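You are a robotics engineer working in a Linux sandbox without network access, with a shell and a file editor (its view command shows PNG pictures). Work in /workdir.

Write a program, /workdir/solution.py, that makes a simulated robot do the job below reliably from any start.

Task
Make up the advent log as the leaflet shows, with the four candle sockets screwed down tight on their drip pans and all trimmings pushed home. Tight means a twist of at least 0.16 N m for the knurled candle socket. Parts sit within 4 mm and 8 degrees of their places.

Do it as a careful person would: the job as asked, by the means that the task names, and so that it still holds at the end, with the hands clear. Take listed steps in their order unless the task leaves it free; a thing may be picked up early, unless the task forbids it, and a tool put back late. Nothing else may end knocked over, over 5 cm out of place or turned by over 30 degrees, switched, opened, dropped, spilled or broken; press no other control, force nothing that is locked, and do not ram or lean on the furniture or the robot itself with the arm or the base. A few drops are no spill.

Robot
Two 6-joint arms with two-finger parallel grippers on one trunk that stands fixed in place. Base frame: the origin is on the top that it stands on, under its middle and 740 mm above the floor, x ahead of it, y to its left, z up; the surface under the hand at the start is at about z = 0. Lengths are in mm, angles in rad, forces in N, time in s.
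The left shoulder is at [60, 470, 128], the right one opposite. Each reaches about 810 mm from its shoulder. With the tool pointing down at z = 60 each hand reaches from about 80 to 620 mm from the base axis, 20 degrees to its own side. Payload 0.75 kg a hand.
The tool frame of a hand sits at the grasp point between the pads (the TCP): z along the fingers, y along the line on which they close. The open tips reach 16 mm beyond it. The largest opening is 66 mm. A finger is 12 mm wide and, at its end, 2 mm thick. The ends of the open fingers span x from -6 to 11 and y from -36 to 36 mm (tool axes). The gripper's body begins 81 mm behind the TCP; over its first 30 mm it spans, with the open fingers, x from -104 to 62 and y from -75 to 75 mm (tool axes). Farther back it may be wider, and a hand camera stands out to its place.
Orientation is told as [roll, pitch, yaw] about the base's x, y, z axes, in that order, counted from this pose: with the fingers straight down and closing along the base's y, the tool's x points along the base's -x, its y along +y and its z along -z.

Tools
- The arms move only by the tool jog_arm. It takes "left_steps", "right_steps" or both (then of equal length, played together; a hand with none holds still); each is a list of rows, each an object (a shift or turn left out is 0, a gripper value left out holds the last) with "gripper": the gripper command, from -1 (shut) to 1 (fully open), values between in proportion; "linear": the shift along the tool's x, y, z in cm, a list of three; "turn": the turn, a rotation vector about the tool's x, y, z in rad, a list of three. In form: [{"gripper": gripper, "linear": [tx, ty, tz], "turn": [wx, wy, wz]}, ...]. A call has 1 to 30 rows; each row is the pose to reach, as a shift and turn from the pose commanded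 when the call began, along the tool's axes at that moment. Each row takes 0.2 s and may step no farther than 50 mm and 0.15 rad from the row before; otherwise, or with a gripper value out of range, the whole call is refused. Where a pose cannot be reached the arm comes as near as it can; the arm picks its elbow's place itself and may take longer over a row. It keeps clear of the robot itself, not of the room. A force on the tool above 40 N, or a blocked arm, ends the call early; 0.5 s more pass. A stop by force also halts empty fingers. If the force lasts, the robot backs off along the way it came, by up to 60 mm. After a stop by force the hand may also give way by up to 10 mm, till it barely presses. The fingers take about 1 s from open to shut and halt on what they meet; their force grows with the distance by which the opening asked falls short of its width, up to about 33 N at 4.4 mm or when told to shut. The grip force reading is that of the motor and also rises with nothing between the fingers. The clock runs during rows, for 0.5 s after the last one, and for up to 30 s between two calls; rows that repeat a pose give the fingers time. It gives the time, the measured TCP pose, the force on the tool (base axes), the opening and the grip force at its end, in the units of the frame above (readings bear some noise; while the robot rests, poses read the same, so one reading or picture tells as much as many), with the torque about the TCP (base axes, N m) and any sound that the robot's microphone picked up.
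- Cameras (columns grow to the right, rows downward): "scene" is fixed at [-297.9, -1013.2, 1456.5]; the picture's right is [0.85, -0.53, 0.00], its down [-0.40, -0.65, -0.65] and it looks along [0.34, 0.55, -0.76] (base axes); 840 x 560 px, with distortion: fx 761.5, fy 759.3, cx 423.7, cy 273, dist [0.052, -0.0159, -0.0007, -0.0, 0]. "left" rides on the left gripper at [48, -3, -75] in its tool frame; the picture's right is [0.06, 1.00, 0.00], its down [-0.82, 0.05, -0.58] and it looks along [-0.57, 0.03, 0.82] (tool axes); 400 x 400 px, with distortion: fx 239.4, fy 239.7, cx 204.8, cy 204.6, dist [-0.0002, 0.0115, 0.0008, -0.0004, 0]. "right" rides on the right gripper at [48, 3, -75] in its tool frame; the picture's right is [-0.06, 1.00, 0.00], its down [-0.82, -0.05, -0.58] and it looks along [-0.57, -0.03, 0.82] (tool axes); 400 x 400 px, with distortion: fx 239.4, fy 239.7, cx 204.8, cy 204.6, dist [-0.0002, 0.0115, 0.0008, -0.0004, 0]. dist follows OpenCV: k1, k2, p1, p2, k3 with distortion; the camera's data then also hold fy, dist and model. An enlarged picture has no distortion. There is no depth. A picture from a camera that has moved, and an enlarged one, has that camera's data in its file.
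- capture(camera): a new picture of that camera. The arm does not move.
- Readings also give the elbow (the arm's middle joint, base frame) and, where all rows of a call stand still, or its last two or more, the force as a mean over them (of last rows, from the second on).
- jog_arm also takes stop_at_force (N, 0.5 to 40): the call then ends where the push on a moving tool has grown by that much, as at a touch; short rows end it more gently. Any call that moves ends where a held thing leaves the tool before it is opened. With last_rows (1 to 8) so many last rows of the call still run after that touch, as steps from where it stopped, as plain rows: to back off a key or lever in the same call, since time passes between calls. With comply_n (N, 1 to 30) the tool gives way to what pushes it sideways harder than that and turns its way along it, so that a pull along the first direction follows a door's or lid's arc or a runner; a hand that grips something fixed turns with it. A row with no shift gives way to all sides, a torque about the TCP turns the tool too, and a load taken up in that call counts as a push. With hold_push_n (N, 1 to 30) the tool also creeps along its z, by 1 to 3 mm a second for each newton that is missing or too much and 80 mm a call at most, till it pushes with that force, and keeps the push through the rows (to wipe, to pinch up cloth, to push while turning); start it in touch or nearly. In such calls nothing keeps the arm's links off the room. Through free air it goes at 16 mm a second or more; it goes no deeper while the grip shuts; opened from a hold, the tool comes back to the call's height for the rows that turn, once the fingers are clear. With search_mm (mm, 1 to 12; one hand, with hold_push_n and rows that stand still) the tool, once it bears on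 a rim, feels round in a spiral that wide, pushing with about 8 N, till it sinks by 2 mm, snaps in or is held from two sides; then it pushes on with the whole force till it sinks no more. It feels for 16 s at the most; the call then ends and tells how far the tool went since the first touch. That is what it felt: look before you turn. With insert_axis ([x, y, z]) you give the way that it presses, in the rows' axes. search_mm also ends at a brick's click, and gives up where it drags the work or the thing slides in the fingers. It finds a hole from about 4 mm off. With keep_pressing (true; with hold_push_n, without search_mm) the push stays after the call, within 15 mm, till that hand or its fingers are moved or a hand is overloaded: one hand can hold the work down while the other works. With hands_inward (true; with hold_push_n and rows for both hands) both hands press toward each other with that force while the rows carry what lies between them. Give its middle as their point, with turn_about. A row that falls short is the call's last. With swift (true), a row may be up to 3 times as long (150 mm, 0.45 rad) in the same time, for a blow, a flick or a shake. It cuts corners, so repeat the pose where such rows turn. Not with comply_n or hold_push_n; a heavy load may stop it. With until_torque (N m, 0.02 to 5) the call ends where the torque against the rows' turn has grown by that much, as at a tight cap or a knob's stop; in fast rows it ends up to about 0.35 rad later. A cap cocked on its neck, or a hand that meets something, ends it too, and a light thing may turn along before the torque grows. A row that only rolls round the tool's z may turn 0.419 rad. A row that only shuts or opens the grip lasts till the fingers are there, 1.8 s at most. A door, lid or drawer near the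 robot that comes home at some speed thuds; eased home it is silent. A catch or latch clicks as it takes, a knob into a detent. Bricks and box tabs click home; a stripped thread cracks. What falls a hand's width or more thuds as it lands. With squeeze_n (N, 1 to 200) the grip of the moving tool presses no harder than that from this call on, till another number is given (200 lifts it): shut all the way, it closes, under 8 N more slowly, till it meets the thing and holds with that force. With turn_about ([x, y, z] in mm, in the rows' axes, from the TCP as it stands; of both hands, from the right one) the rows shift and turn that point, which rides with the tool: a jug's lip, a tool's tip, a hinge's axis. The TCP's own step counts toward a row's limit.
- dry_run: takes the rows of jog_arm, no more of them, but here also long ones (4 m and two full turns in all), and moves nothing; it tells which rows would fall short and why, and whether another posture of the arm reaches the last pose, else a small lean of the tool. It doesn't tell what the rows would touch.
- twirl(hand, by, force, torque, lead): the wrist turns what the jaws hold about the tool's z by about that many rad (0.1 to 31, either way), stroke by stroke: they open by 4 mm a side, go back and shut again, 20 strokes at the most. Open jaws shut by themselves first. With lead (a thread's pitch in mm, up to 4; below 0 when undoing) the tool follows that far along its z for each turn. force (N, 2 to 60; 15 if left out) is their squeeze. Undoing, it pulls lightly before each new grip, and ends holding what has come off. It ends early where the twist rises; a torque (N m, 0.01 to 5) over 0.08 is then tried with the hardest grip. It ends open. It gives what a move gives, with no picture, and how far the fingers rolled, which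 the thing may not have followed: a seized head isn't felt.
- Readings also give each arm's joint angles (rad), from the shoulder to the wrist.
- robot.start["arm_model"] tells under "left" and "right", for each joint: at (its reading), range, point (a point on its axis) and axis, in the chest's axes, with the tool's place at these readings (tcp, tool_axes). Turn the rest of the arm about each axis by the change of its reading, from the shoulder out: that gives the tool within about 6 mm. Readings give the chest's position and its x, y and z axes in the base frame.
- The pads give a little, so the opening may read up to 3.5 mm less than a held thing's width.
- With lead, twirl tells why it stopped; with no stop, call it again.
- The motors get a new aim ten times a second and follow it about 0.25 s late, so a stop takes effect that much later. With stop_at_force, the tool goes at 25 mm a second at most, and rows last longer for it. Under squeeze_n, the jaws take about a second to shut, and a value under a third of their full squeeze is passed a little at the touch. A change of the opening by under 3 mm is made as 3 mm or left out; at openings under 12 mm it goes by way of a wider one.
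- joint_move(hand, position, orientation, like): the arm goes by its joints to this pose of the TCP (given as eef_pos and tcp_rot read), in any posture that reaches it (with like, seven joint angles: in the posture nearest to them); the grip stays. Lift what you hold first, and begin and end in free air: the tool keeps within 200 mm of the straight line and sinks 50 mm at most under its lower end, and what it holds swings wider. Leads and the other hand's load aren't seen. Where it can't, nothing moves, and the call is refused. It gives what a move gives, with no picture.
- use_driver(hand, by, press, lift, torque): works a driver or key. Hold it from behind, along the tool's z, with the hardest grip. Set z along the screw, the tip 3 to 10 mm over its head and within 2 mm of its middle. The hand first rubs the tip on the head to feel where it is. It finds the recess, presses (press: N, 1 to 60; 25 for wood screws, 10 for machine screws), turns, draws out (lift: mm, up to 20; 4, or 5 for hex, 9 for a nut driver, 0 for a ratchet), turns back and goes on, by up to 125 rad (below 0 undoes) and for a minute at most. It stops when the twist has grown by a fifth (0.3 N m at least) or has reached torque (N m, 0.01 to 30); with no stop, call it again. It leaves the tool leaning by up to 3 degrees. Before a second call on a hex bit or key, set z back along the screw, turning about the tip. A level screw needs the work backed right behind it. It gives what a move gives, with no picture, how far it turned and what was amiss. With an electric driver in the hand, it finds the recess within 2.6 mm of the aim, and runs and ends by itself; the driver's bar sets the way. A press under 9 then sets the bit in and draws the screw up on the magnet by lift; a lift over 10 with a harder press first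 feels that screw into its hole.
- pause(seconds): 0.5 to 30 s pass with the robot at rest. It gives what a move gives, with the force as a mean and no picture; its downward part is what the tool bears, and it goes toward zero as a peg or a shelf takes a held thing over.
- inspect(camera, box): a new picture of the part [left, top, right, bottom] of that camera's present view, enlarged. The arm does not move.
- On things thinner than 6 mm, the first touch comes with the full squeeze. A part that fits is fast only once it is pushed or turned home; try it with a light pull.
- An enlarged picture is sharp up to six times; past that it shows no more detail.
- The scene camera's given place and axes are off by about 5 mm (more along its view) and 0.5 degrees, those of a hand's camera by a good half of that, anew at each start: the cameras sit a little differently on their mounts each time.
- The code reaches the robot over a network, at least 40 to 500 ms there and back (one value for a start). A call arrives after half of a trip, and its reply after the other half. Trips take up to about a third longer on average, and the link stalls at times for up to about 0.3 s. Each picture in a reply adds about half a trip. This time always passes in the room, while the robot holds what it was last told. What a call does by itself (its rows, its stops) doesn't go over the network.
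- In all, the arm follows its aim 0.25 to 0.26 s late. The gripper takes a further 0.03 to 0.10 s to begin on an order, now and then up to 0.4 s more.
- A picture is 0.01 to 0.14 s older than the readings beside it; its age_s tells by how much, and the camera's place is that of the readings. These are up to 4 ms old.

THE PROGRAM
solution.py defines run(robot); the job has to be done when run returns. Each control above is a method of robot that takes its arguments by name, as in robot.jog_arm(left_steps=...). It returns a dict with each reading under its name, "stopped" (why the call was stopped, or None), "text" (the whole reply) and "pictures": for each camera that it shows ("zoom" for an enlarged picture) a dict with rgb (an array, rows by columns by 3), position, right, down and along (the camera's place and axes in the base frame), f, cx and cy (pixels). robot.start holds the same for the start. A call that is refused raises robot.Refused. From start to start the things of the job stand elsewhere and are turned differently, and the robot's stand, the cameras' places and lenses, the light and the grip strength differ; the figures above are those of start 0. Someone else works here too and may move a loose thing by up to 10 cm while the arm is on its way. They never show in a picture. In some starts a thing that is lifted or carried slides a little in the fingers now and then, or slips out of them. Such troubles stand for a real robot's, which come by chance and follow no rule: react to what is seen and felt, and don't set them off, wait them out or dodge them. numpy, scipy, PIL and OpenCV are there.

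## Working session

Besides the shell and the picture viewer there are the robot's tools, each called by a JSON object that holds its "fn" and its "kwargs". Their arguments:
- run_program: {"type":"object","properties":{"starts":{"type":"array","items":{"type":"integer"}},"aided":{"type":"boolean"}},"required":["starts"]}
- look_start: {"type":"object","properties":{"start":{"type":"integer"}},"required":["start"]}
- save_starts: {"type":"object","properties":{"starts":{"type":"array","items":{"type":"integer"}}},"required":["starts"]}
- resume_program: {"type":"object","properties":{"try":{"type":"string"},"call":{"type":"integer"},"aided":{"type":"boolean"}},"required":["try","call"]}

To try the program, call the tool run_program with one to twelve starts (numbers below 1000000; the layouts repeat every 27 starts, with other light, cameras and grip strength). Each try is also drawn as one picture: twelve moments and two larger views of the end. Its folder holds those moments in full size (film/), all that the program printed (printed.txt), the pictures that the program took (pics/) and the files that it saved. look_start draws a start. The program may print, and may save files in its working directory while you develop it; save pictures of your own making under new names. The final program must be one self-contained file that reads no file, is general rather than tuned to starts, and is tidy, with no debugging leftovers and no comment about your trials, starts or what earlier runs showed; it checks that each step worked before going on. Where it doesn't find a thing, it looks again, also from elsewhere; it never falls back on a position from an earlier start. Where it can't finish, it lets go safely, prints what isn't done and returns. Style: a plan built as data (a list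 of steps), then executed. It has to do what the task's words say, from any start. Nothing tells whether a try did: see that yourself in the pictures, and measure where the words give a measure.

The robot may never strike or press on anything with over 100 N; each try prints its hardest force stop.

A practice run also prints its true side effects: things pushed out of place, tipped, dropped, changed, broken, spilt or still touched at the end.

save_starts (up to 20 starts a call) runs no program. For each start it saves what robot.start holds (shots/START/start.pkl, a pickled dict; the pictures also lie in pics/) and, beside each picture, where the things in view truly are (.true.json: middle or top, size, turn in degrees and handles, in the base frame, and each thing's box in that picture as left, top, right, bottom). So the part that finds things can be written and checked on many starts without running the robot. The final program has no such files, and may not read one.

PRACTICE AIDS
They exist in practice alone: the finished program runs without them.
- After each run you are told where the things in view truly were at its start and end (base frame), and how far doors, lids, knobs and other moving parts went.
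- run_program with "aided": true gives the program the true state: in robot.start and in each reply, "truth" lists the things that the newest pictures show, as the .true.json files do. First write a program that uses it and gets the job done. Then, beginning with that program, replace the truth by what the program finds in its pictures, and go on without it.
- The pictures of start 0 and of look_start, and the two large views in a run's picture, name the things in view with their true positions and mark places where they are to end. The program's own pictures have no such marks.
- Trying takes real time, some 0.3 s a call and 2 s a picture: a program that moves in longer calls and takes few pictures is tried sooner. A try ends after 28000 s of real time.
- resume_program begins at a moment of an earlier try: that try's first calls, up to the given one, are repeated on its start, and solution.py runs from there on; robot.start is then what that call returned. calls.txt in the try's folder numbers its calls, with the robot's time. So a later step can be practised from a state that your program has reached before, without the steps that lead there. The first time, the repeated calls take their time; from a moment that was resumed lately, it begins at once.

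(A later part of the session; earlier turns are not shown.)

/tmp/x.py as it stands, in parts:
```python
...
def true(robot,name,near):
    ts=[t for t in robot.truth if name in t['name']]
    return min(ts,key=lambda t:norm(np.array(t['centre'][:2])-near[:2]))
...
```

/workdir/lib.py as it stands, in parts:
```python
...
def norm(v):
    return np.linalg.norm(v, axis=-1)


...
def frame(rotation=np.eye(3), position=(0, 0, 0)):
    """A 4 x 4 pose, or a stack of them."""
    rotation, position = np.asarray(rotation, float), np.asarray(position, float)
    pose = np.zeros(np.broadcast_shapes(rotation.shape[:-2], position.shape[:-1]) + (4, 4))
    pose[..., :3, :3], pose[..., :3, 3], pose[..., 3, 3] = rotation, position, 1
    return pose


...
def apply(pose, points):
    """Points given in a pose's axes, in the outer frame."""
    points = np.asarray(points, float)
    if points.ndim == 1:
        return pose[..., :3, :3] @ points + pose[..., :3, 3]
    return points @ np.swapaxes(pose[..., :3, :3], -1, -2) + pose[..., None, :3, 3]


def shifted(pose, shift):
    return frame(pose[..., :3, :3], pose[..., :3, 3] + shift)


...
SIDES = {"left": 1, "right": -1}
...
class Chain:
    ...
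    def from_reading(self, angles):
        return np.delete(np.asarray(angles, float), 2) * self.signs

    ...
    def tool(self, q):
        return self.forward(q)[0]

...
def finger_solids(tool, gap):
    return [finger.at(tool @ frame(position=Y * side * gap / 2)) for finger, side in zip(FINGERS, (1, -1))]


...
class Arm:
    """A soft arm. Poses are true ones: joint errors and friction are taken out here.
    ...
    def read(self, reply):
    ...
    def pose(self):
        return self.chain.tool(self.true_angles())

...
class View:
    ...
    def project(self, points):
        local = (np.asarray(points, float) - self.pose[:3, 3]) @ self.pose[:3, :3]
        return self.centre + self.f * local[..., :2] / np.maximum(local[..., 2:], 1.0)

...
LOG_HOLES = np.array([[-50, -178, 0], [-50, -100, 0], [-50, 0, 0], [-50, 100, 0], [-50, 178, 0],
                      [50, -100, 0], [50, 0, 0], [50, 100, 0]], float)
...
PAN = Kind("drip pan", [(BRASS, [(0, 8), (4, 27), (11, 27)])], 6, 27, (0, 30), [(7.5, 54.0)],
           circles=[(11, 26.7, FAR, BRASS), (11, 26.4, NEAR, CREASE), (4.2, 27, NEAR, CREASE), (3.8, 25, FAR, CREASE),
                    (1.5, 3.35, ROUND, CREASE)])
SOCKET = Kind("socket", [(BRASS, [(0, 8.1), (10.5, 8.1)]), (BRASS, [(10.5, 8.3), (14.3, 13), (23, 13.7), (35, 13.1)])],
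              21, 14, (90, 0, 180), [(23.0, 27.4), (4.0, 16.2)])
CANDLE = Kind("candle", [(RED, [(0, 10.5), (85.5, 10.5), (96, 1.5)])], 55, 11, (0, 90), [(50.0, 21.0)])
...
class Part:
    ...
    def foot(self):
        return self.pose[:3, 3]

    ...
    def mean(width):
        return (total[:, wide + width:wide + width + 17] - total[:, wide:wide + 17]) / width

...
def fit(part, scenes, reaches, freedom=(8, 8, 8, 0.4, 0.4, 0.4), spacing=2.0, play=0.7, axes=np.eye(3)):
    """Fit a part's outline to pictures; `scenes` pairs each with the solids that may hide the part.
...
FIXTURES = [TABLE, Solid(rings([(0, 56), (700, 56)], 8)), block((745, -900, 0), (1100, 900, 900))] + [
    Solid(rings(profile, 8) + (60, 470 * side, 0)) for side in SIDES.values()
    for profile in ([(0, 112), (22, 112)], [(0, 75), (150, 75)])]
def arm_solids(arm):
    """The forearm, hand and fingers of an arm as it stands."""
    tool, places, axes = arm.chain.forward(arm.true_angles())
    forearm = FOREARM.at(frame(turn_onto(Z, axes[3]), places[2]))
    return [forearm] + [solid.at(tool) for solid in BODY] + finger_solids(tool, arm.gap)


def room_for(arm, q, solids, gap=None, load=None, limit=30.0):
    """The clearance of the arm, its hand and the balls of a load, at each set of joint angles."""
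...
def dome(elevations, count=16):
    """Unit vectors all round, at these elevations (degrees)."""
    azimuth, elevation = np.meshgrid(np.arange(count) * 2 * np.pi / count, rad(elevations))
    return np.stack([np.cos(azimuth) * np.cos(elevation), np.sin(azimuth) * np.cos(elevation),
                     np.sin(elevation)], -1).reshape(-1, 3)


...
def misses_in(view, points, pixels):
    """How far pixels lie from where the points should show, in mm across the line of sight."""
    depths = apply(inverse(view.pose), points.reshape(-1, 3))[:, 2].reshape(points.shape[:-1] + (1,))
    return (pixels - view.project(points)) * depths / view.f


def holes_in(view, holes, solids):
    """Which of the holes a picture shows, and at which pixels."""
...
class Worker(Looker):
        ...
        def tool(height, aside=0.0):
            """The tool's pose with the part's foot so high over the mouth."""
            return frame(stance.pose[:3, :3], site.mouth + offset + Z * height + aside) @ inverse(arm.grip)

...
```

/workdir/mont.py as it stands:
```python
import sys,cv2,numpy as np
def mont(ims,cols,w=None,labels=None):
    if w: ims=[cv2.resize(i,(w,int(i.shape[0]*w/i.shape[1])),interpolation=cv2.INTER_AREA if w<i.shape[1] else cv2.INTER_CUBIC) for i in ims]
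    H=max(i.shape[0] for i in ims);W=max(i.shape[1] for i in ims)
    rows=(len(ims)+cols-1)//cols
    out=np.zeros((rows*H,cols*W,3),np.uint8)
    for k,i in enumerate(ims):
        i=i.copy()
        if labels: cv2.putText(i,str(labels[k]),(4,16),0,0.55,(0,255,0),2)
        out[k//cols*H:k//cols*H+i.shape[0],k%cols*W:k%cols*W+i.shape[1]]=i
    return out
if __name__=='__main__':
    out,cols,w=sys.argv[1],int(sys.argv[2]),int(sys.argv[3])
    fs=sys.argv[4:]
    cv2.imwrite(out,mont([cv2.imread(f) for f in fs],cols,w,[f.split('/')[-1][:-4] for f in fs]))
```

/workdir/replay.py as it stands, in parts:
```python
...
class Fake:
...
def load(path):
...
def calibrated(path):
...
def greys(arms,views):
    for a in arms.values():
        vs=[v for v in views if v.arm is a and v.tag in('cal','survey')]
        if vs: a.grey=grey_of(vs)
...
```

View /workdir/v/a.png

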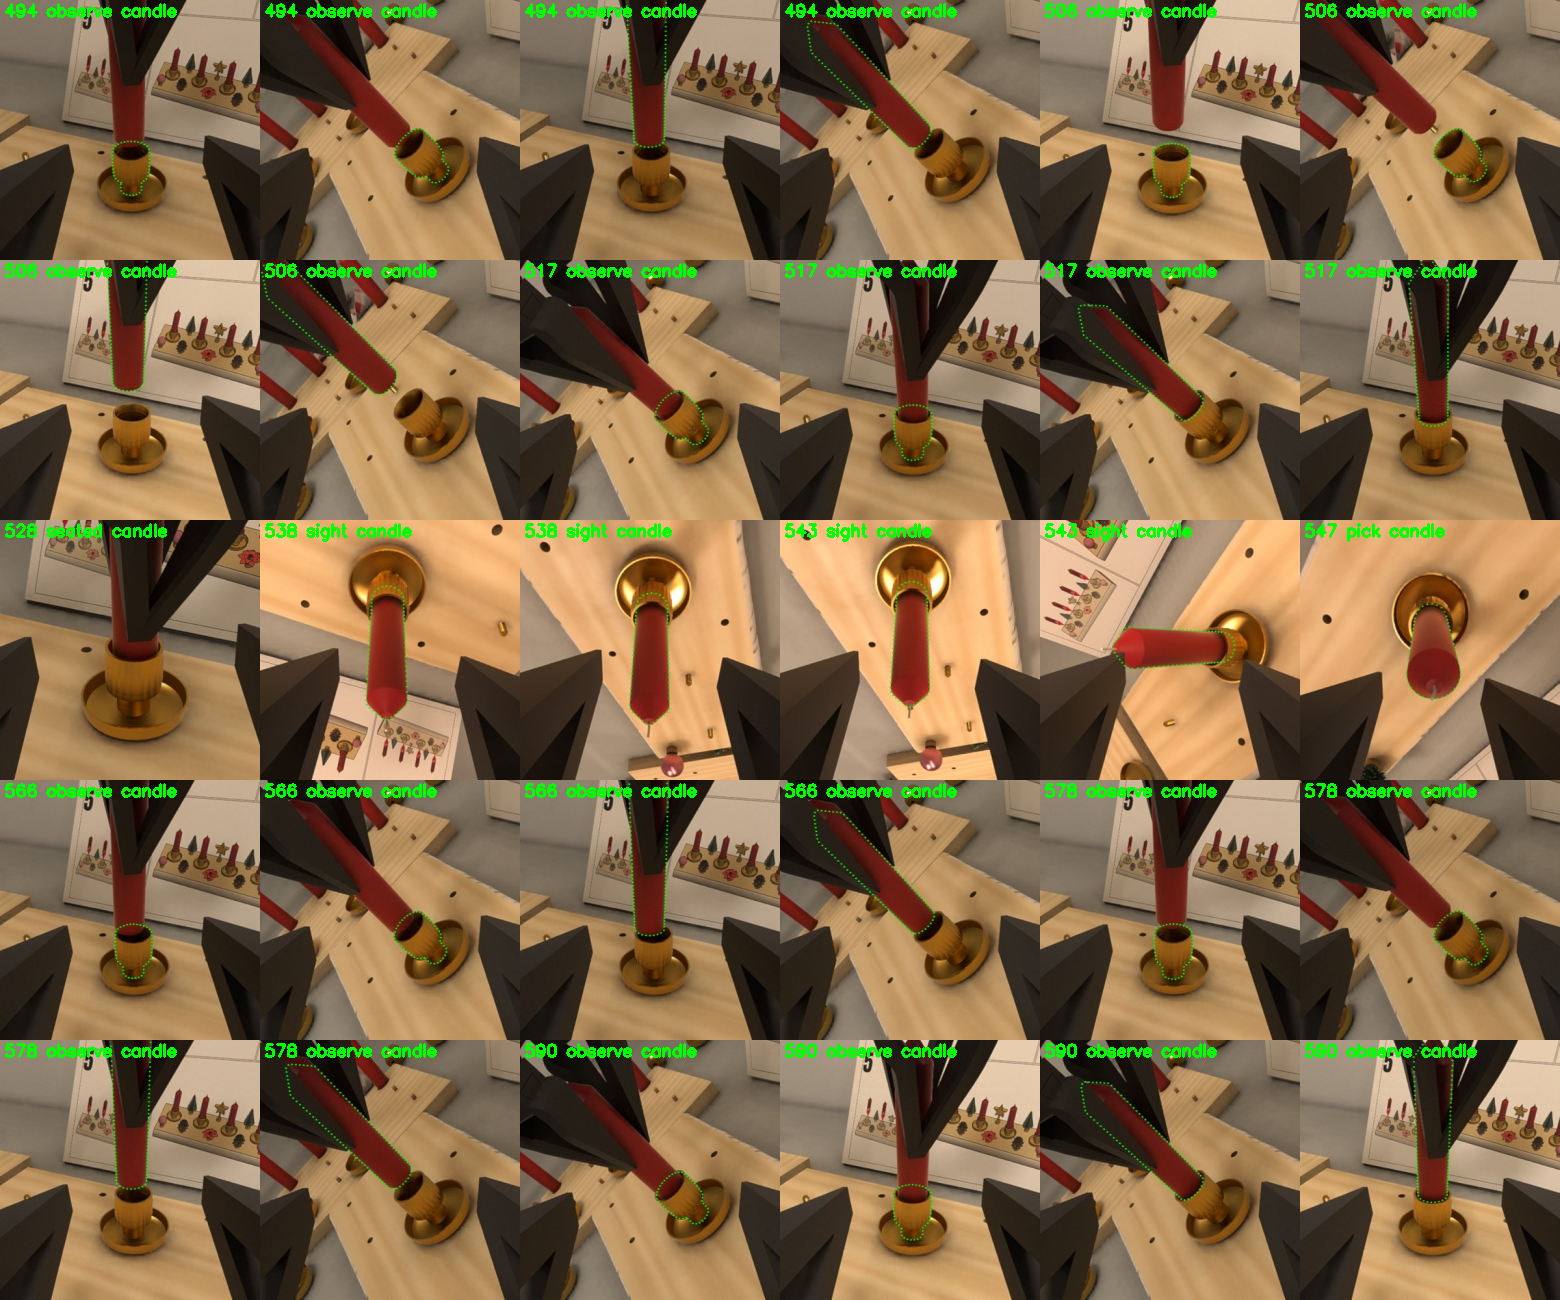

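```bash
cd /workdir; cat > t.py <<'E'
from replay import *
import json
print([t for t in json.load(open('shots/0/pics/000_scene.true.json'))['things'] if 'candle' in t['name']][0])
for s in (2,9,13):
    start,log=pickle.load(open(f'runs/018_start{s}/rec.pkl','rb'));rb=Fake(start);arms={n:Arm(rb,n) for n in SIDES};prev=False
    for name,k,r,tag,n in log:
        if isinstance(r,str):
            a=arms[k['hand']];o=arms['left' if a.name=='right' else 'right'];g=a.chain.from_reading(k['like']);Q=np.linspace(a.q,g,15);P=a.chain.tool(Q)[:,:3,3]
            print(s,n,a.name[0],np.degrees(a.q).round().astype(int),np.degrees(g).round().astype(int),'z',P[0,2].round(),P[:,2].min().round(),P[-1,2].round(),'stray',norm(P-np.linspace(P[0],P[-1],15)).max().round(),'room',room_for(a,Q,arm_solids(o),limit=200.).min().round(),room_for(a,Q,FIXTURES[1:2],limit=200.).min().round());continue
        if 'left_joint angles' in r:
            for a in arms.values(): a.read(r)
E
python3 t.py; sed -n '/^327 /,/^410 /p' runs/018_start13/log.txt | grep -v "   reg" | cut -c1-220
```

```text
{'name': 'red advent candle', 'centre': [262.0, 413.0, 56.0], 'size': [21.0, 21.0, 102.0], 'yaw': -90.0, 'tilt': 0, 'foot_top_z': [5.0, 107.0], 'box': [306, 168, 318, 198]}
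2 152 l [-15   4  75  -2 102 -23] [-54  -3 135  -4 -22  -1] z 280.0 160.0 161.0 stray 82.0 room 200.0 199.0
2 334 r [ 66 -33 149 -16  47 -35] [ 54 -25 151  14 -48  -8] z 95.0 95.0 286.0 stray 71.0 room 200.0 158.0
2 643 r [ 74  15 121  19 -17 -15] [ 57  34  57   7  58 167] z 87.0 87.0 171.0 stray 41.0 room 200.0 67.0
2 644 r [ 74  15 121  19 -17 -15] [66 24 89 13 20 76] z 87.0 87.0 124.0 stray 11.0 room 200.0 67.0
2 645 r [ 74  15 121  19 -17 -15] [ 70  20 105  16   1  30] z 87.0 87.0 106.0 stray 3.0 room 200.0 67.0
2 647 r [ 74  10 119  34 -10 -30] [ 72  18  69 -14 114 160] z 127.0 121.0 228.0 stray 86.0 room 200.0 54.0
2 648 r [ 74  10 119  34 -10 -30] [73 14 94 10 52 65] z 127.0 123.0 131.0 stray 29.0 room 200.0 54.0
2 649 r [ 74  10 119  34 -10 -30] [ 74  12 106  22  21  18] z 127.0 126.0 126.0 stray 8.0 room 200.0 54.0
2 650 r [ 74  10 119  34 -10 -30] [ -1 -31 103   1 105  -3] z 127.0 127.0 309.0 stray 129.0 room 200.0 67.0
9 150 l [-43  20  45   7  87  97] [-45   9 141  12 -56  -5] z 340.0 142.0 142.0 stray 106.0 room 200.0 200.0
9 152 l [-44  15  93  10  16  46] [-45   9 141  12 -56  -5] z 195.0 141.0 142.0 stray 27.0 room 200.0 200.0
9 288 r [ 17   2  88  46  61 142] [ 71  12 144  56 -67 -20] z 309.0 99.0 105.0 stray 102.0 room 200.0 189.0
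9 289 r [ 17   2  88  46  61 142] [ 44   7 116  51  -3  61] z 309.0 155.0 155.0 stray 27.0 room 200.0 200.0
9 291 r [ 31   4 102  48  29 101] [ 44   7 116  51  -3  61] z 229.0 155.0 155.0 stray 7.0 room 200.0 200.0
9 315 r [ 68  19  54   4 111   5] [ 54   8 137  -1 -42   1] z 278.0 118.0 125.0 stray 103.0 room 200.0 96.0
9 463 r [ 39 -15 110  26  24  53] [ 80   1 117  52 -60 107] z 313.0 313.0 337.0 stray 46.0 room 48.0 96.0
9 860 l [ -99   13  127   60   73 -136] [-57   5  91  13  53 151] z 73.0 73.0 223.0 stray 47.0 room 200.0 51.0
9 980 r [ -1 -30 103   1 107  -1] [ 73  -5 124  37 -54 156] z 305.0 284.0 347.0 stray 147.0 room 52.0 132.0
9 982 r [ 36 -17 113  20  27  77] [ 73  -5 124  37 -54 156] z 299.0 299.0 347.0 stray 40.0 room 52.0 132.0
13 155 l [ -33   12   63  -11   77 -166] [-56   9 139   3 -51  -5] z 311.0 137.0 137.0 stray 89.0 room 200.0 180.0
13 157 l [-44  12 101  -3  14 -87] [-56   9 139   3 -51  -5] z 178.0 137.0 137.0 stray 23.0 room 200.0 180.0
13 381 l [-60  44  58 -42  76  88] [-70  40  41   8  67 162] z 88.0 88.0 197.0 stray 24.0 room 200.0 111.0
327 598s  sight bauble [ 258.4 -194.6   17.7] t8 q0.51 -> bauble [ 257.8 -194.1   15.8] t10 q0.55
327 598s  hop right pitch 0 w 30 cost 0.5 [ 320.1 -157.6   18.2] 0.0 final
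331 604s   pre [ 0.2 -0.2  0.1] q 0.56 bias 0.0
335 611s   grip miss [ 1.1  0.6 -0.8] gap 28.5 of 29.6 F [-1.4 -2.   0.2]
336 613s   lifted [-0.4  0.3 26.8] gap 28.5 F [-1.  -0.2 -6.5]
347 628s   observe bauble [ 319.1 -158.8   92.7] t46 q0.13 foot change [-18.  -24.2  12.4] axis change 45.7 at [-19.2 -26.2  26.5]
353 638s   observe bauble [ 321.1 -157.5   89.1] t40 q0.31 foot change [-19.3 -18.   11.3] axis change 38.8 at [-17.2 -20.5  19.7]
353 638s  TROUBLE the right arm cannot reach there
369 668s  sight bauble [219.9 -81.3  15.9] t84 q0.55 -> bauble [218.2 -86.6  15.9] t73 q0.42
369 668s  hop left pitch 30 w 30 cost 1.2 [ 320.1 -157.6   18.2] 0.0 final
374 677s   pre [0.5 1.  0. ] q 0.56 bias 1.0
378 684s   grip miss [1.9 0.  3.7] gap 28.5 of 29.6 F [ 1.2 -1.4 -0.8]
379 686s   lifted [ 1.  -1.3 26.7] gap 28.5 F [-0.8  1.6 -4.9]
381 688s REFUSED joint_move it found no way there; nothing moved
389 701s   observe bauble [ 319.2 -158.4   96.9] t1 q0.39 foot change [ 1.2  1.3 -2. ] axis change 1.1 at [-0.3 -0.9 17.6]
390 704s   over [-0.  -0.7  5. ]
392 714s   probe [0. 0. 0.] [ 0.5 -1.  -4.1] F [  9.8 -23.1   1.1] gap 28.5
393 716s   deeper [  0.2  -1.  -11.1] F [-5.5 16.6 -2.4] gap 28.5
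397 719s   observe bauble [ 320.1 -157.9   67. ] t1 q0.39 foot change [-0.9  1.1  0.5] axis change 1.5 at [ -0.6   0.5 -12.2]
398 722s   press 8 [-1.2  1.   1.5] F [  6.8 -17.2   6.3] gap 28.5 
399 723s   press 8.0 [-1.2  1.   1.5] F [  5.8 -14.   10.4] gap 28.5 
400 725s   press 15.0 [-1.3  1.7  1.7] F [  7.4 -22.1  15.5] gap 28.5 
401 726s   press 22.0 [-1.8  2.7  1.4] F [ 2.9 -5.5 16.3] gap 28.5 
402 728s  TROUBLE the left arm was stopped in row 4 (left hand): the force on the tool passed its limit at 40 N (the readings are from after the stop); the commanded pose is now the measured one
409 743s  RECOVER the left arm cannot reach there
418 757s  sight bauble [219.6 118.7  16.3] t81 q0.42 -> bauble [219.2 120.   15.2] t73 q0.42
418 757s  hop right pitch 30 w 30 cost 1.1 [ 320.1 -157.6   18.2] 0.0 final
423 765s   pre [-0.  -1.2  0.6] q 0.58 bias -0.0
427 771s   grip miss [-0.1  0.4 -0.6] gap 28.1 of 29.6 F [-1.6 -3.2 -0.7]
428 774s   lifted [-0.4  0.4 26.1] gap 28.1 F [-1.5 -2.  -5.2]
437 789s   observe bauble [ 322.6 -156.8   93.8] t0 q0.19 foot change [-0.2 -0.3 -2. ] axis change 0.3 at [ 2.4  0.8 14.5]
438 792s   over [1.3 0.2 3.2]
439 794s   over [-0.5 -0.4  2.6]
441 803s   probe [0. 0. 0.] [-0.4 -0.1 -5.8] F [-7.  -9.7  0.7] gap 28.1
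442 805s   deeper [ -0.4   0.4 -10.6] F [-0.2 -0.6  2. ] gap 28.1
451 819s   observe bauble [ 319.4 -157.4   68.5] t0 q0.22 foot change [-0.5 -0.4 -0.1] axis change 0.1 at [ -0.5   0.3 -10.7]
452 821s   press 8 [1.3 2.8 5.4] F [-3.3 -4.1  2.6] gap 27.7 
453 823s   press 15.0 [1.3 2.8 4.5] F [-6.1 -7.2 15.5] gap 27.7 
454 824s   press 22.0 [2.6 2.9 3.4] F [-7.3 -8.7 24.7] gap 27.7 
455 826s   press 27.3 [ 3.3  4.1 -3.3] F [-4.7 -5.9 28.9] gap 26.2 
466 843s  sight bauble [ 320.1 -157.6   61.2] t0 q0.42 -> bauble [ 320.1 -157.2   62.4] t0 q0.48
466 843s  home? [-0.1  0.3  1.1] tilt 0.0
466 843s JOB candle 6.7 50
471 851s  sight candle [385.6 408.2  66.3] t0 q0.34 -> candle [385.8 407.6  66.1] t0 q0.55
471 851s  hop left pitch 0 w 21 cost 0.2 [382.5  69.   52.1] 0.0 final
475 858s   pre [ 0.3 -0.  -1.1] q 0.55 bias 0.0
479 864s   grip miss [-0.2  0.4  0.8] gap 19.4 of 21.0 F [ 4.1 -1.3  0.1]
480 867s   lifted [ 1.8  0.7 27. ] gap 19.4 F [-1.1 -0.9 -6.2]
491 884s    socket q 0.32 [1.2 1.4 2.1]
491 884s    socket q 0.33 [-0.3 -6.3  7.8]
491 884s   observe candle [385.9  72.7 137.1] t2 q0.56 foot change [ 1.8  1.4 -7.1] axis change 1.7 at [ 1.4 -0.7  9. ]
500 900s    socket q 0.43 [-1.  -1.3  2.7]
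500 900s    socket q 0.37 [-1.7 -7.7  6.8]
500 900s   observe candle [384.9  71.9 145.3] t1 q0.55 foot change [ 0.   0.5 -0.6] axis change 0.7 at [ 0.6 -0.1 17.2]
501 903s   over [-0.4  0.1  0.9]
503 912s   probe [0. 0. 0.] [ 0.7 -0.4 -8.7] F [ 11.4 -15.1   1.7] gap 19.4
504 913s   deeper [ 0.8 -0.5 -9.5] F [-9.5 12.  -3.1] gap 19.4
508 918s    socket q 0.29 [-1.9 -0.   2.8]
508 918s    socket q 0.30 [ 0.4 -0.4  1.3]
508 918s   observe candle [385.   70.7 126.9] t1 q0.57 foot change [-0.1 -0.9  7.6] axis change 1.0 at [ 0.7 -2.1 -1.3]
515 928s    socket q 0.28 [ 1.5 -0.4  1.8]
515 928s    socket q 0.32 [-1.7  1.3  3.7]
515 928s   observe candle [385.4  69.3 125.8] t1 q0.51 foot change [  0.3   0.2 -13.1] axis change 0.6 at [ 1.6 -3.2 -2.3]
523 940s    socket q 0.37 [-0.7 -1.3  2.8]
523 940s    socket q 0.34 [-1.7 -5.8  7. ]
523 940s   observe candle [384.3  69.6 145. ] t0 q0.56 foot change [-0.1  0.1  6.1] axis change 0.3 at [ 0.1 -2.3 16.9]
524 943s   over [-0.4  0.1  1.7]
526 952s   probe [0. 0. 0.] [-0.  -0.7 -5.2] F [  8.5 -10.8   2.4] gap 19.4
527 953s   deeper [-0.  -0.6 -7.6] F [ 10.4 -11.9   2.4] gap 19.4
532 959s    socket q 0.23 [-1.6 -6.1  6.4]
532 959s    socket q 0.21 [-3.3 -2.2  5. ]
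532 959s   observe candle [384.1  72.  125.6] t3 q0.56 foot change [ 0.8 -1.4  6.6] axis change 2.7 at [ 0.8 -2.  -2.5]
533 961s   press 8 [ 0.2 -0.8 15.1] F [-7.   9.3 -2.2] gap 19.4 
534 963s   press 8.0 [ 0.2 -0.7 14.2] F [ 1.  -0.5  3.1] gap 19.4 
535 964s   press 15.0 [ 0.1 -0.8  8.2] F [ 6.9 -9.8 17.8] gap 19.4 
536 966s   press 15.0 [ 0.4 -1.1  8.3] F [-3.6  4.2 13.5] gap 19.4 
537 967s   press 22.0 [ 0.7 -1.3  8.3] F [ 2.1 -2.2 23.4] gap 19.4 
538 969s   press 28.6 [ 0.8 -0.8  7.8] F [ 5.3 -4.7 31.6] gap 19.4 
552 990s  sight candle [384.3  71.5 107.1] t0 q0.55 -> candle [382.8  68.9 117. ] t0 q0.56
552 990s  home? [-1.5 -2.6  9.9] tilt 0.0
556 994s  sight candle [382.8  68.9 117. ] t0 q0.56 -> candle [383.3  68.7 116.8] t0 q0.54
556 994s  hop left pitch 0 w 21 cost 0.2 [384.3  71.5  52.1] 0.0 final
560 1000s   pre [-0.1  0.2 -0.7] q 0.56 bias 0.0
564 1006s   grip miss [-0.7 -0.2 -0.2] gap 19.4 of 21.0 F [ 0.3 -0.2 -0.4]
565 1009s   lifted [-0.5  0.4 26.2] gap 19.4 F [-1.3  1.1 -5.5]
577 1026s    socket q 0.30 [-4.1 -2.6  4.1]
577 1026s    socket q 0.29 [-1.8 -7.   6.9]
577 1026s   observe candle [387.   73.3 135.1] t1 q0.54 foot change [ 2.8  2.  -7.4] axis change 1.2 at [3.3 0.8 7. ]
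587 1044s    socket q 0.35 [-3.8 -2.4  4.6]
587 1044s    socket q 0.35 [-1.8 -7.   6.8]
587 1044s   observe candle [384.3  71.9 137. ] t1 q0.55 foot change [-0.3 -0.3 -0.2] axis change 0.4 at [ 0.  -0.5  8.9]
588 1047s   over [0.4 0.3 3. ]
590 1056s   probe [0. 0. 0.] [ 0.5 -0.1 -6.5] F [ 10.1 -14.8   2.8] gap 19.4
591 1058s   deeper [  0.5  -0.3 -10.8] F [-5.8  5.7 -0.9] gap 19.4
595 1063s    socket q 0.23 [-1.8 -7.1  6.3]
595 1063s    socket q 0.20 [ 0.7 -1.   1.9]
595 1063s   observe candle [385.3  72.1 123.5] t2 q0.53 foot change [ 0.1 -1.4  5.9] axis change 2.1 at [ 1.  -1.6 -4.6]
596 1065s   press 8 [ 0.2 -1.4 12.9] F [-8.3 10.  -2.8] gap 19.4 
597 1067s   press 8.0 [ 0.1 -1.2 12.7] F [ 0.6 -1.6  3.7] gap 19.4 
598 1069s   press 15.0 [-0.2 -1.1  7.3] F [ 3.5 -4.7 14.2] gap 19.4 
599 1070s   press 15.0 [ 0.2 -0.9  6.9] F [ 6.2 -6.7 21.2] gap 19.4 
600 1072s   press 22.0 [ 0.9 -0.6  6.9] F [ 2.6 -2.3 24.4] gap 19.4 
601 1073s   press 27.6 [ 1.2 -0.6  6.9] F [ 8. -7. 32.] gap 19.4 
614 1091s  sight candle [384.3  71.5 107.1] t0 q0.54 -> candle [382.9  68.5 117. ] t0 q0.52
614 1091s  home? [-1.4 -2.9  9.9] tilt 0.0
619 1097s  sight candle [382.9  68.5 117. ] t0 q0.52 -> candle [383.4  68.9 117.2] t0 q0.54
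619 1097s  hop left pitch 0 w 21 cost 0.2 [384.3  71.5  52.1] 0.0 final
624 1104s   pre [-0.2  0.  -0.8] q 0.55 bias 0.0
628 1111s   grip miss [0.9 0.3 2.5] gap 19.8 of 21.0 F [ 4.4 -4.7  1.6]
629 1114s   lifted [ 0.5 -0.  24.7] gap 19.8 F [-0.9  0.7 -6.6]
640 1130s    socket q 0.26 [ 0.9 -0.1  1.2]
640 1130s    socket q 0.28 [-1.7 -7.1  6.2]
640 1130s   observe candle [386.   74.2 134.3] t2 q0.54 foot change [ 2.1  0.6 -7.1] axis change 1.7 at [1.3 1.  6.2]
650 1147s    socket q 0.42 [-0.8 -1.2  2.9]
650 1147s    socket q 0.41 [-1.7 -6.9  6.9]
650 1147s   observe candle [383.7  71.5 146.7] t1 q0.58 foot change [-0.4 -0.1 -0.2] axis change 0.5 at [-0.4 -0.4 18.5]
651 1150s   over [ 0.9 -1.1  5.9]
652 1152s   over [1.2 0.6 3. ]
653 1155s   over [ 0.4 -0.6  2.1]
655 1164s   probe [0. 0. 0.] [ 0.  -0.9 -6.6] F [  8.7 -14.2   0.3] gap 19.4
656 1166s   deeper [ -0.   -0.7 -10.2] F [ 2.  -3.4  3.7] gap 19.4
662 1172s    socket q 0.23 [-1.8 -7.   6.7]
662 1172s    socket q 0.31 [-1.6 -1.9  1.3]
662 1172s   observe candle [384.   71.3 127. ] t2 q0.58 foot change [ 1.2 -0.4  8.8] axis change 1.8 at [ 0.8 -1.7 -1.1]
667 1179s    socket q 0.23 [-8.8 -4.8 -4.3]
667 1179s    socket q 0.25 [-1.7  1.3  3.7]
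667 1179s   observe candle [381.4  76.  124.4] t1 q0.47 foot change [ -1.9   5.2 -12.1] axis change 1.2 at [ 0.5 -1.  -3.8]
677 1192s    socket q 0.42 [ 1.3 -6.4  3.2]
677 1192s    socket q 0.41 [ 0.4 -6.6  4.8]
677 1192s   observe candle [382.3  74.1 143.2] t2 q0.56 foot change [ 0.4 -3.6  3.2] axis change 1.1 at [-1.3 -0.2 15.1]
678 1195s   over [0.2 0.1 6.6]
680 1205s   probe [0. 0. 0.] [-0.5 -0.  -8.2] F [ 11.4 -16.2   3.1] gap 19.4
681 1207s   deeper [ -0.6   0.  -10.7] F [ 10.4 -13.4   1.6] gap 19.4
686 1211s    socket q 0.23 [-0.7 -6.3  5.7]
686 1211s    socket q 0.22 [-8.3 -6.1 -0.7]
686 1211s   observe candle [382.2  70.5 126.4] t2 q0.43 foot change [ 0.5 -4.3  8.8] axis change 2.2 at [ 1.1 -1.3 -1.8]
693 1221s    socket q 0.27 [1.7 0.4 2.5]
693 1221s    socket q 0.30 [0.5 1.7 3.6]
693 1221s   observe candle [384.4  71.4 135.9] t2 q0.54 foot change [ 1.1  2.3 -9.1] axis change 0.5 at [ 2.4 -2.6  7.7]
703 1233s    socket q 0.43 [ 0.1 -2.2  2.9]
703 1233s    socket q 0.42 [-0.7 -5.8  6.5]
703 1233s   observe candle [382.7  72.3 145.4] t1 q0.56 foot change [-0.1  0.3 -0.2] axis change 0.1 at [-0.1 -0.8 17.3]
704 1236s   over [-1.5  0.1  2. ]
705 1239s   over [-0.8  0.5  3.3]
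706 1242s   over [-0.3  0.   2.1]
708 1251s   probe [0. 0. 0.] [ 0.2 -0.3 -7.9] F [ 11.5 -14.6   3.6] gap 19.4
709 1252s   deeper [ -0.1  -0.3 -13. ] F [ 11.9 -15.8   3.5] gap 19.4
714 1257s    socket q 0.22 [-0.6 -6.1  6. ]
714 1257s    socket q 0.21 [ 1.4 -1.7  1.6]
714 1257s   observe candle [383.8  72.4 126.4] t1 q0.57 foot change [ 0.5 -0.5 10. ] axis change 1.2 at [ 0.8 -1.  -1.8]
720 1265s    socket q 0.20 [ 1.4 -1.6  1.7]
720 1265s    socket q 0.23 [-0.6  1.4  3.5]
720 1265s   observe candle [384.5  70.8 125.2] t1 q0.57 foot change [  0.4  -0.2 -13.2] axis change 0.5 at [ 1.9 -2.5 -3. ]
730 1278s    socket q 0.43 [ 1.3 -1.4  2. ]
730 1278s    socket q 0.40 [-1.  -5.7  6.7]
730 1278s   observe candle [384.5  70.2 146. ] t1 q0.57 foot change [ 0.  -0.2  3.2] axis change 0.3 at [ 1.4 -3.3 17.8]
731 1281s   over [-1.1  1.3  0.8]
732 1283s   over [-0.2  0.1  4.7]
734 1293s   probe [1.2 0.  0. ] [ 0.7 -0.2 -8.7] F [ 11.8 -15.8   3.1] gap 19.4
735 1294s   deeper [  0.6  -0.2 -13.1] F [ 10.9 -15.4   2.4] gap 19.4
740 1299s    socket q 0.23 [-0.6 -6.1  5.9]
740 1299s    socket q 0.21 [ 1.8 -1.5  2.3]
740 1299s   observe candle [383.6  72.3 126. ] t1 q0.54 foot change [-0.1 -0.9 10.3] axis change 1.3 at [ 0.6 -1.1 -2.1]
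746 1307s    socket q 0.21 [ 1.5 -1.6  1.7]
746 1307s    socket q 0.25 [-0.6  1.2  3.2]
746 1307s   observe candle [383.5  73.1 124.3] t1 q0.58 foot change [  0.7  -0.2 -14.6] axis change 0.7 at [ 0.9  0.2 -3.8]
756 1320s    socket q 0.41 [ 0.1 -2.2  3. ]
756 1320s    socket q 0.42 [-0.9 -5.8  6.6]
756 1320s   observe candle [382.5  73.  146.8] t0 q0.58 foot change [-0.   0.1  4.4] axis change 0.2 at [-0.5  0.2 18.7]
757 1323s   over [-0.6  0.3  2.9]
759 1332s   probe [-1.   0.7  0. ] [-0.8  0.2 -8.4] F [ 13.3 -16.7   2.8] gap 19.4
760 1333s   deeper [ -0.9  -0.3 -11.4] F [ 11.7 -17.2   2.9] gap 19.4
765 1338s    socket q 0.23 [-0.7 -6.1  6. ]
765 1338s    socket q 0.19 [ 1.2 -2.   1.1]
765 1338s   observe candle [382.7  73.2 126.8] t2 q0.58 foot change [ 1.1 -0.9 10.8] axis change 2.2 at [ 0.4 -0.9 -1.3]
771 1346s    socket q 0.19 [ 1.7 -1.7  2.1]
771 1346s    socket q 0.22 [-0.8  1.1  3.1]
771 1346s   observe candle [382.7  71.8 125.5] t2 q0.58 foot change [  0.6  -0.7 -15.8] axis change 0.6 at [ 0.6 -2.1 -2.6]
781 1359s    socket q 0.42 [ 0.1 -2.5  2.8]
781 1359s    socket q 0.42 [-0.8 -5.7  6.6]
781 1359s   observe candle [384.3  73.4 146.4] t0 q0.60 foot change [-0.3  0.1  5. ] axis change 0.1 at [ 1.4  0.6 18.3]
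782 1362s   over [ 0.6 -0.1  4.9]
784 1372s   probe [ 0.4 -1.1  0. ] [  0.6  -1.  -11.5] F [ 13.2 -17.2   1.9] gap 19.4
785 1373s   deeper [  0.5  -0.8 -13.5] F [ 12.7 -16.9   1.3] gap 19.4
792 1381s    socket q 0.21 [-5.5 -4.2  3.5]
792 1381s    socket q 0.24 [-0.9 -6.2  5.9]
792 1381s   observe candle [383.2  71.6 126. ] t1 q0.51 foot change [ 0.7 -0.7 12.1] axis change 1.4 at [ 0.7 -1.1 -2.2]
798 1389s    socket q 0.18 [-0.8  1.1  3.1]
798 1389s    socket q 0.17 [ 1.5 -1.4  1.8]
798 1389s   observe candle [383.5  71.8 131.8] t1 q0.51 foot change [ -0.   -0.2 -11.4] axis change 0.6 at [ 0.5 -1.1  3.7]
806 1398s    socket q 0.42 [ 0.2 -2.5  3. ]
806 1398s    socket q 0.37 [-0.9 -5.7  6.7]
806 1398s   observe candle [383.   72.3 140.1] t1 q0.57 foot change [-0.5 -0.  -0.8] axis change 0.4 at [-0.4 -0.8 12. ]
807 1401s   over [ 0.3 -0.5  5.1]
809 1411s   probe [0.4 1.1 0. ] [-0.  -1.2 -8.3] F [ 14.1 -18.    4.5] gap 19.4
810 1412s   deeper [-0.1 -1.1 -8.2] F [-11.2  15.8  -5.7] gap 19.4
815 1417s    socket q 0.22 [-1.  -6.1  6. ]
815 1417s    socket q 0.22 [-0.6 -2.5  1.2]
815 1417s   observe candle [382.9  71.2 127.8] t1 q0.58 foot change [ 0.4 -0.2  4.9] axis change 0.4 at [ 0.1 -1.5 -0.4]
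823 1427s    socket q 0.40 [ 0.  -2.1  3. ]
823 1427s    socket q 0.35 [-0.6 -5.7  6.7]
823 1427s   observe candle [383.1  71.1 137.4] t1 q0.56 foot change [-0.1  0.1 -4.9] axis change 0.2 at [ 0.2 -1.7  9.2]
824 1430s   over [-0.4  0.2  2.3]
826 1439s   probe [-1.  -0.7  0. ] [ 0.1 -1.  -6.1] F [ 12.1 -15.7   4.4] gap 19.4
827 1441s   deeper [  0.3  -0.9 -10.5] F [ 11.6 -14.8   2.5] gap 19.4
834 1449s    socket q 0.21 [ 1.8 -1.5  2.3]
834 1449s    socket q 0.24 [ 0.7 -5.9  5.5]
834 1449s   observe candle [383.1  71.5 122.8] t1 q0.57 foot change [ 0.1 -0.2  7.3] axis change 0.7 at [ 0.2 -1.5 -5.4]
835 1452s   press 8 [ 0.5 -1.6 12.7] F [ 2.2 -3.2  4.9] gap 19.4 
836 1453s   press 15.0 [ 0.4 -1.5  8.8] F [ 8.8 -9.9 20.7] gap 19.4 
837 1455s   press 15.0 [ 0.7 -1.5  8.8] F [ 1.5 -2.4 17.8] gap 19.4 
838 1456s   press 22.0 [ 1.2 -1.9  8.8] F [-0.9  2.3 23.3] gap 19.4 
839 1458s   press 28.7 [ 1.4 -2.3  8.2] F [-8.1 10.4 27.6] gap 19.4 
843 1462s  TROUBLE the left arm cannot reach there
845 1464s  RECOVER the left arm cannot reach there
854 1479s  sight candle [384.8  70.3 125.3] t1 q0.54 -> candle [383.3  68.4 116.7] t0 q0.41
854 1479s  hop left pitch -15 w 21 cost 0.3 [383.3  72.5  52.1] 0.0 final
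858 1484s   pre [ 0.8 -0.4 -0.7] q 0.58 bias 0.0
862 1491s   grip miss [ 0.3 -0.3  1.4] gap 19.4 of 21.0 F [ 3.4 -5.2  1.7]
863 1494s   lifted [-0.5  0.4 20.7] gap 19.4 F [ 0.   1.  -5.3]
874 1509s    socket q 0.29 [-1.  -5.1  5.2]
874 1509s    socket q 0.31 [-1.5 -3.4  3. ]
874 1509s   observe candle [384.3  75.7 135. ] t1 q0.50 foot change [ 0.2  2.9 -7.5] axis change 1.3 at [0.9 2.  6.8]
886 1527s    socket q 0.38 [-1.1 -4.8  5.4]
886 1527s    socket q 0.40 [-1.3 -3.3  3.5]
886 1527s   observe candle [384.   72.6 140.2] t0 q0.50 foot change [-0.   0.   0.1] axis change 0.1 at [ 1.   0.3 12. ]
887 1530s   over [ 0.7 -0.8  2.8]
888 1533s   over [-0.2 -0.6  3.6]
890 1542s   probe [0. 0. 0.] [-0.2  0.  -6. ] F [  8.2 -11.2   2.1] gap 19.4
891 1544s   deeper [-0.1 -0.1 -9. ] F [ 3.2 -3.2  3.8] gap 19.4
898 1552s    socket q 0.17 [-6.3 -5.3  2. ]
898 1552s    socket q 0.18 [12.9 -6.3 -6.6]
898 1552s   observe candle [383.7  69.5 131.7] t3 q0.24 foot change [-1.6 -5.2 12.6] axis change 3.3 at [-11.4  -5.1   3.7]
906 1563s    socket q 0.15 [-10.9   0.2   0.2]
906 1563s    socket q 0.25 [-9.1 -3.6 -4.6]
906 1563s   observe candle [384.7  67.6 129. ] t4 q0.46 foot change [ 0.4  3.3 -9.4] axis change 5.3 at [-9.1  8.   1. ]
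913 1571s    socket q 0.27 [-6.8  5.9  3.1]
913 1571s    socket q 0.09 [ 2.4 -9.6 -0. ]
913 1571s   observe candle [390.  62. 133.] t1 q0.47 foot change [0.1 0.  0.7] axis change 0.6 at [10.6 -9.9  4.9]
914 1575s   over [ 1.4 -1.7  4.9]
915 1577s   over [0.6 0.  4.2]
917 1587s   probe [0. 0. 0.] [ 1.2 -3.8  4.5] F [  6.8 -10.9   7.7] gap 19.4
923 1593s    socket q 0.28 [2.9 0.6 1.8]
923 1593s    socket q 0.25 [ 3.3 -3.3  1. ]
923 1593s   observe candle [376.7  73.7 131.6] t5 q0.43 foot change [-6.7  7.  -0.6] axis change 6.2 at [-6.6  3.9  3.7]
929 1601s    socket q 0.43 [ 2.4 -2.7  4. ]
929 1601s    socket q 0.34 [ 2.8 -5.8  5.1]
929 1601s   observe candle [376.7  75.3 131.7] t5 q0.46 foot change [ 0.  -0.2 -3.1] axis change 0.2 at [-6.7  5.7  3.8]
930 1604s   over [-1.   0.3 -2.4]
931 1607s   over [-1.9  0.9 -0.7]
932 1610s   over [0.1 0.5 3.3]
934 1619s   probe [0. 0. 0.] [ 0.  -0.1 -5.8] F [ 6.9 -9.2  0. ] gap 19.4
935 1621s   deeper [ 0.3  0.  -7.9] F [ 0.3 -2.7  3. ] gap 19.4
940 1626s    socket q 0.21 [ 2.8 -0.3  0.7]
940 1626s    socket q 0.24 [ 1.8 -2.3  4.3]
940 1626s   observe candle [379.6  73.6 126.2] t2 q0.46 foot change [ 0.1 -0.6  5.5] axis change 1.2 at [ 1.  -0.7 -1.9]
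948 1638s    socket q 0.25 [2.5 0.9 2.3]
948 1638s    socket q 0.31 [-0.2  0.5  2.3]
948 1638s   observe candle [380.9  71.7 125.4] t0 q0.44 foot change [  0.2  -0.2 -10.8] axis change 1.0 at [ 1.4 -1.6 -2.7]
954 1646s    socket q 0.39 [ 4.1 -4.2  5.2]
954 1646s    socket q 0.34 [ 2.6 -5.4  5.5]
954 1646s   observe candle [380.7  72.3 139.6] t0 q0.47 foot change [-0.   0.3  5.5] axis change 0.2 at [ 0.8 -0.3 11.4]
955 1649s   over [-0.9 -0.8  3.6]
956 1652s   over [0.2 1.5 1.5]
957 1654s   over [-0.6  1.   3. ]
958 1657s   over [-0.7 -0.5  4.5]
959 1659s   over [-0.9  1.   2.4]
961 1668s   probe [1.2 0.  0. ] [ 0.8 -0.5 -7.1] F [ 7.  -7.6  2. ] gap 19.4
962 1670s   deeper [ 0.8 -0.9 -8.1] F [ 1.1 -1.1  0.8] gap 19.4
967 1675s    socket q 0.20 [ 2.6 -0.3  0.7]
967 1675s    socket q 0.24 [ 3.8 -4.2  4.8]
967 1675s   observe candle [378.4  74.2 126.6] t4 q0.49 foot change [ 0.5 -1.1  7.1] axis change 3.6 at [ 1.2 -1.6 -1.4]
973 1683s    socket q 0.27 [-0.6  0.4  2.3]
973 1683s    socket q 0.26 [2.8 0.7 2.2]
973 1683s   observe candle [380.3  72.8 124.2] t0 q0.47 foot change [ -0.3   1.1 -13.5] axis change 3.5 at [ 0.9 -0.  -4. ]
979 1691s    socket q 0.35 [ 2.4 -5.4  5.4]
979 1691s    socket q 0.37 [ 1.9 -2.3  4.2]
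979 1691s   observe candle [381.6  73.3 142. ] t0 q0.49 foot change [-0.2  0.2  6.6] axis change 0.2 at [ 2.   0.5 13.8]
980 1694s   over [ 0.1 -0.7  3.7]
982 1703s   probe [-1.   0.7  0. ] [ 0.2  0.5 -5.4] F [ 6.3 -8.8  0.8] gap 19.4
983 1705s   deeper [ 0.3  0.4 -7.2] F [0.6 1.7 2.5] gap 19.4
988 1711s    socket q 0.24 [ 3.5 -3.9  5.6]
988 1711s    socket q 0.20 [2.8 0.5 1.8]
988 1711s   observe candle [379.7  73.1 124.6] t1 q0.46 foot change [-0.2 -0.8  2.9] axis change 0.7 at [ 0.7 -0.7 -3.5]
989 1713s   press 8 [-1.9  1.8 13.6] F [-3.4  3.4  0.8] gap 19.4 
990 1714s   press 8.0 [-2.1  1.6 13.5] F [-2.   1.9  5.8] gap 19.4 
991 1716s   press 15.0 [-1.8  1.8 13.5] F [ 0.8 -1.7 14.2] gap 19.4 
992 1718s   press 22.0 [-2.2  1.6 12.8] F [ 5.6 -9.9 22.9] gap 19.4 
993 1719s   press 29.0 [-2.9  1.9 12.2] F [  8.5 -11.5  27.6] gap 19.4 
1003 1734s  sight candle [379.6  73.  107.1] t0 q0.41 -> candle [376.6  75.1 124.8] t10 q0.57
1003 1734s  home? [ 3.8 -3.9 18.4] tilt 9.5
1003 1734s FAILED it would not go in place
```

```bash
cd /workdir; cat > t.py <<'E'
from replay import *
for s in (5,2,9):
    start,log=pickle.load(open(f'runs/018_start{s}/rec.pkl','rb'));last={};o=[]
    for name,k,r,tag,n in log:
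        if isinstance(r,str): continue
        for t in r.get('truth',[]):
            if ('tree' in t['name'] or 'bauble' in t['name']) and -185<t['centre'][1]<-60 and 310<t['centre'][0]<440 and t['centre'][2]<75 and r.get('right_finger_gap',0)>24+8*('bauble' in t['name'])+9*(r.get('right_finger_gap',0)>29):
                key=t['name'][5:11],round(t['centre'][0],-2)
                if last.get(key)!=t['centre'][2]: o.append((n,key[0],t['centre'][2],t['tilt']));last[key]=t['centre'][2]
    print(s,o)
for s in (5,13):
    start,log,arms,views,c=calibrated(f'runs/018_start{s}');greys(arms,views);T={n:r for _,_,r,_,n in log};E=[];Q=[]
    for v in views:
        if v.tag!='observe candle' or v.arm.name!='right': continue
        pan=[t for t in T[v.n].get('truth',[]) if 'pan' in t['name'] and t['centre'][2]==42]
        if pan: P=np.array(pan[0]['centre'])-Z*5.8
        L=shifted(c.log,(P-apply(c.log,(6.7,50,0)))*(1,1,0))
        hs,ds=holes_in(v,apply(L,LOG_HOLES),finger_solids(v.tool,v.gap))
        if len(hs)<1: continue
        v.pose=shifted(v.pose,-v.pose[:3,:2]@np.average(misses_in(v,hs,ds),0,1/(900+norm(hs-P)**2)))
        S=[(v,Part(SOCKET,frame(position=P+Z*4)).solids+Part(CANDLE,frame(position=P+Z*30)).solids+finger_solids(v.tool,v.gap))]
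        p=max((fit(Part(PAN,frame(position=P+d+v.pose[:3,1]*3)),S,(7,5,3,2,1.5,1.2),(8,8,1,1e-3,1e-3,1e-3),1.5,.05,v.pose[:3,:3]) for d in np.r_[[np.zeros(3)],7*dome([0],4)@v.pose[:3,:3].T]),key=lambda p:p.score)
        E.append(misses_in(v,P[None],v.project(p.foot[None]))[0]);Q.append(p.quality)
    E=np.array(E);print(s,len(E),'mean',E.mean(0),'sd',E.std(0),'max',abs(E).max(0),'q',np.percentile(Q,[0,10,50]))
E
python3 t.py
```

```text
5 [(322, 'fir tr', 68.0, 3), (323, 'fir tr', 66.0, 0), (373, 'fir tr', 66.0, 0), (417, 'bauble', 47.0, 0)]
2 [(311, 'fir tr', 66.0, 0), (355, 'bauble', 47.0, 0)]
9 [(336, 'fir tr', 66.0, 1), (383, 'fir tr', 66.0, 0), (436, 'bauble', 47.0, 0)]
5 30 mean [-0.17  0.13] sd [0.52 0.19] max [0.78 0.43] q [0.36 0.36 0.37]
13 92 mean [-0.33 -0.31] sd [0.75 1.03] max [1.92 1.96] q [0.31 0.37 0.38]
```

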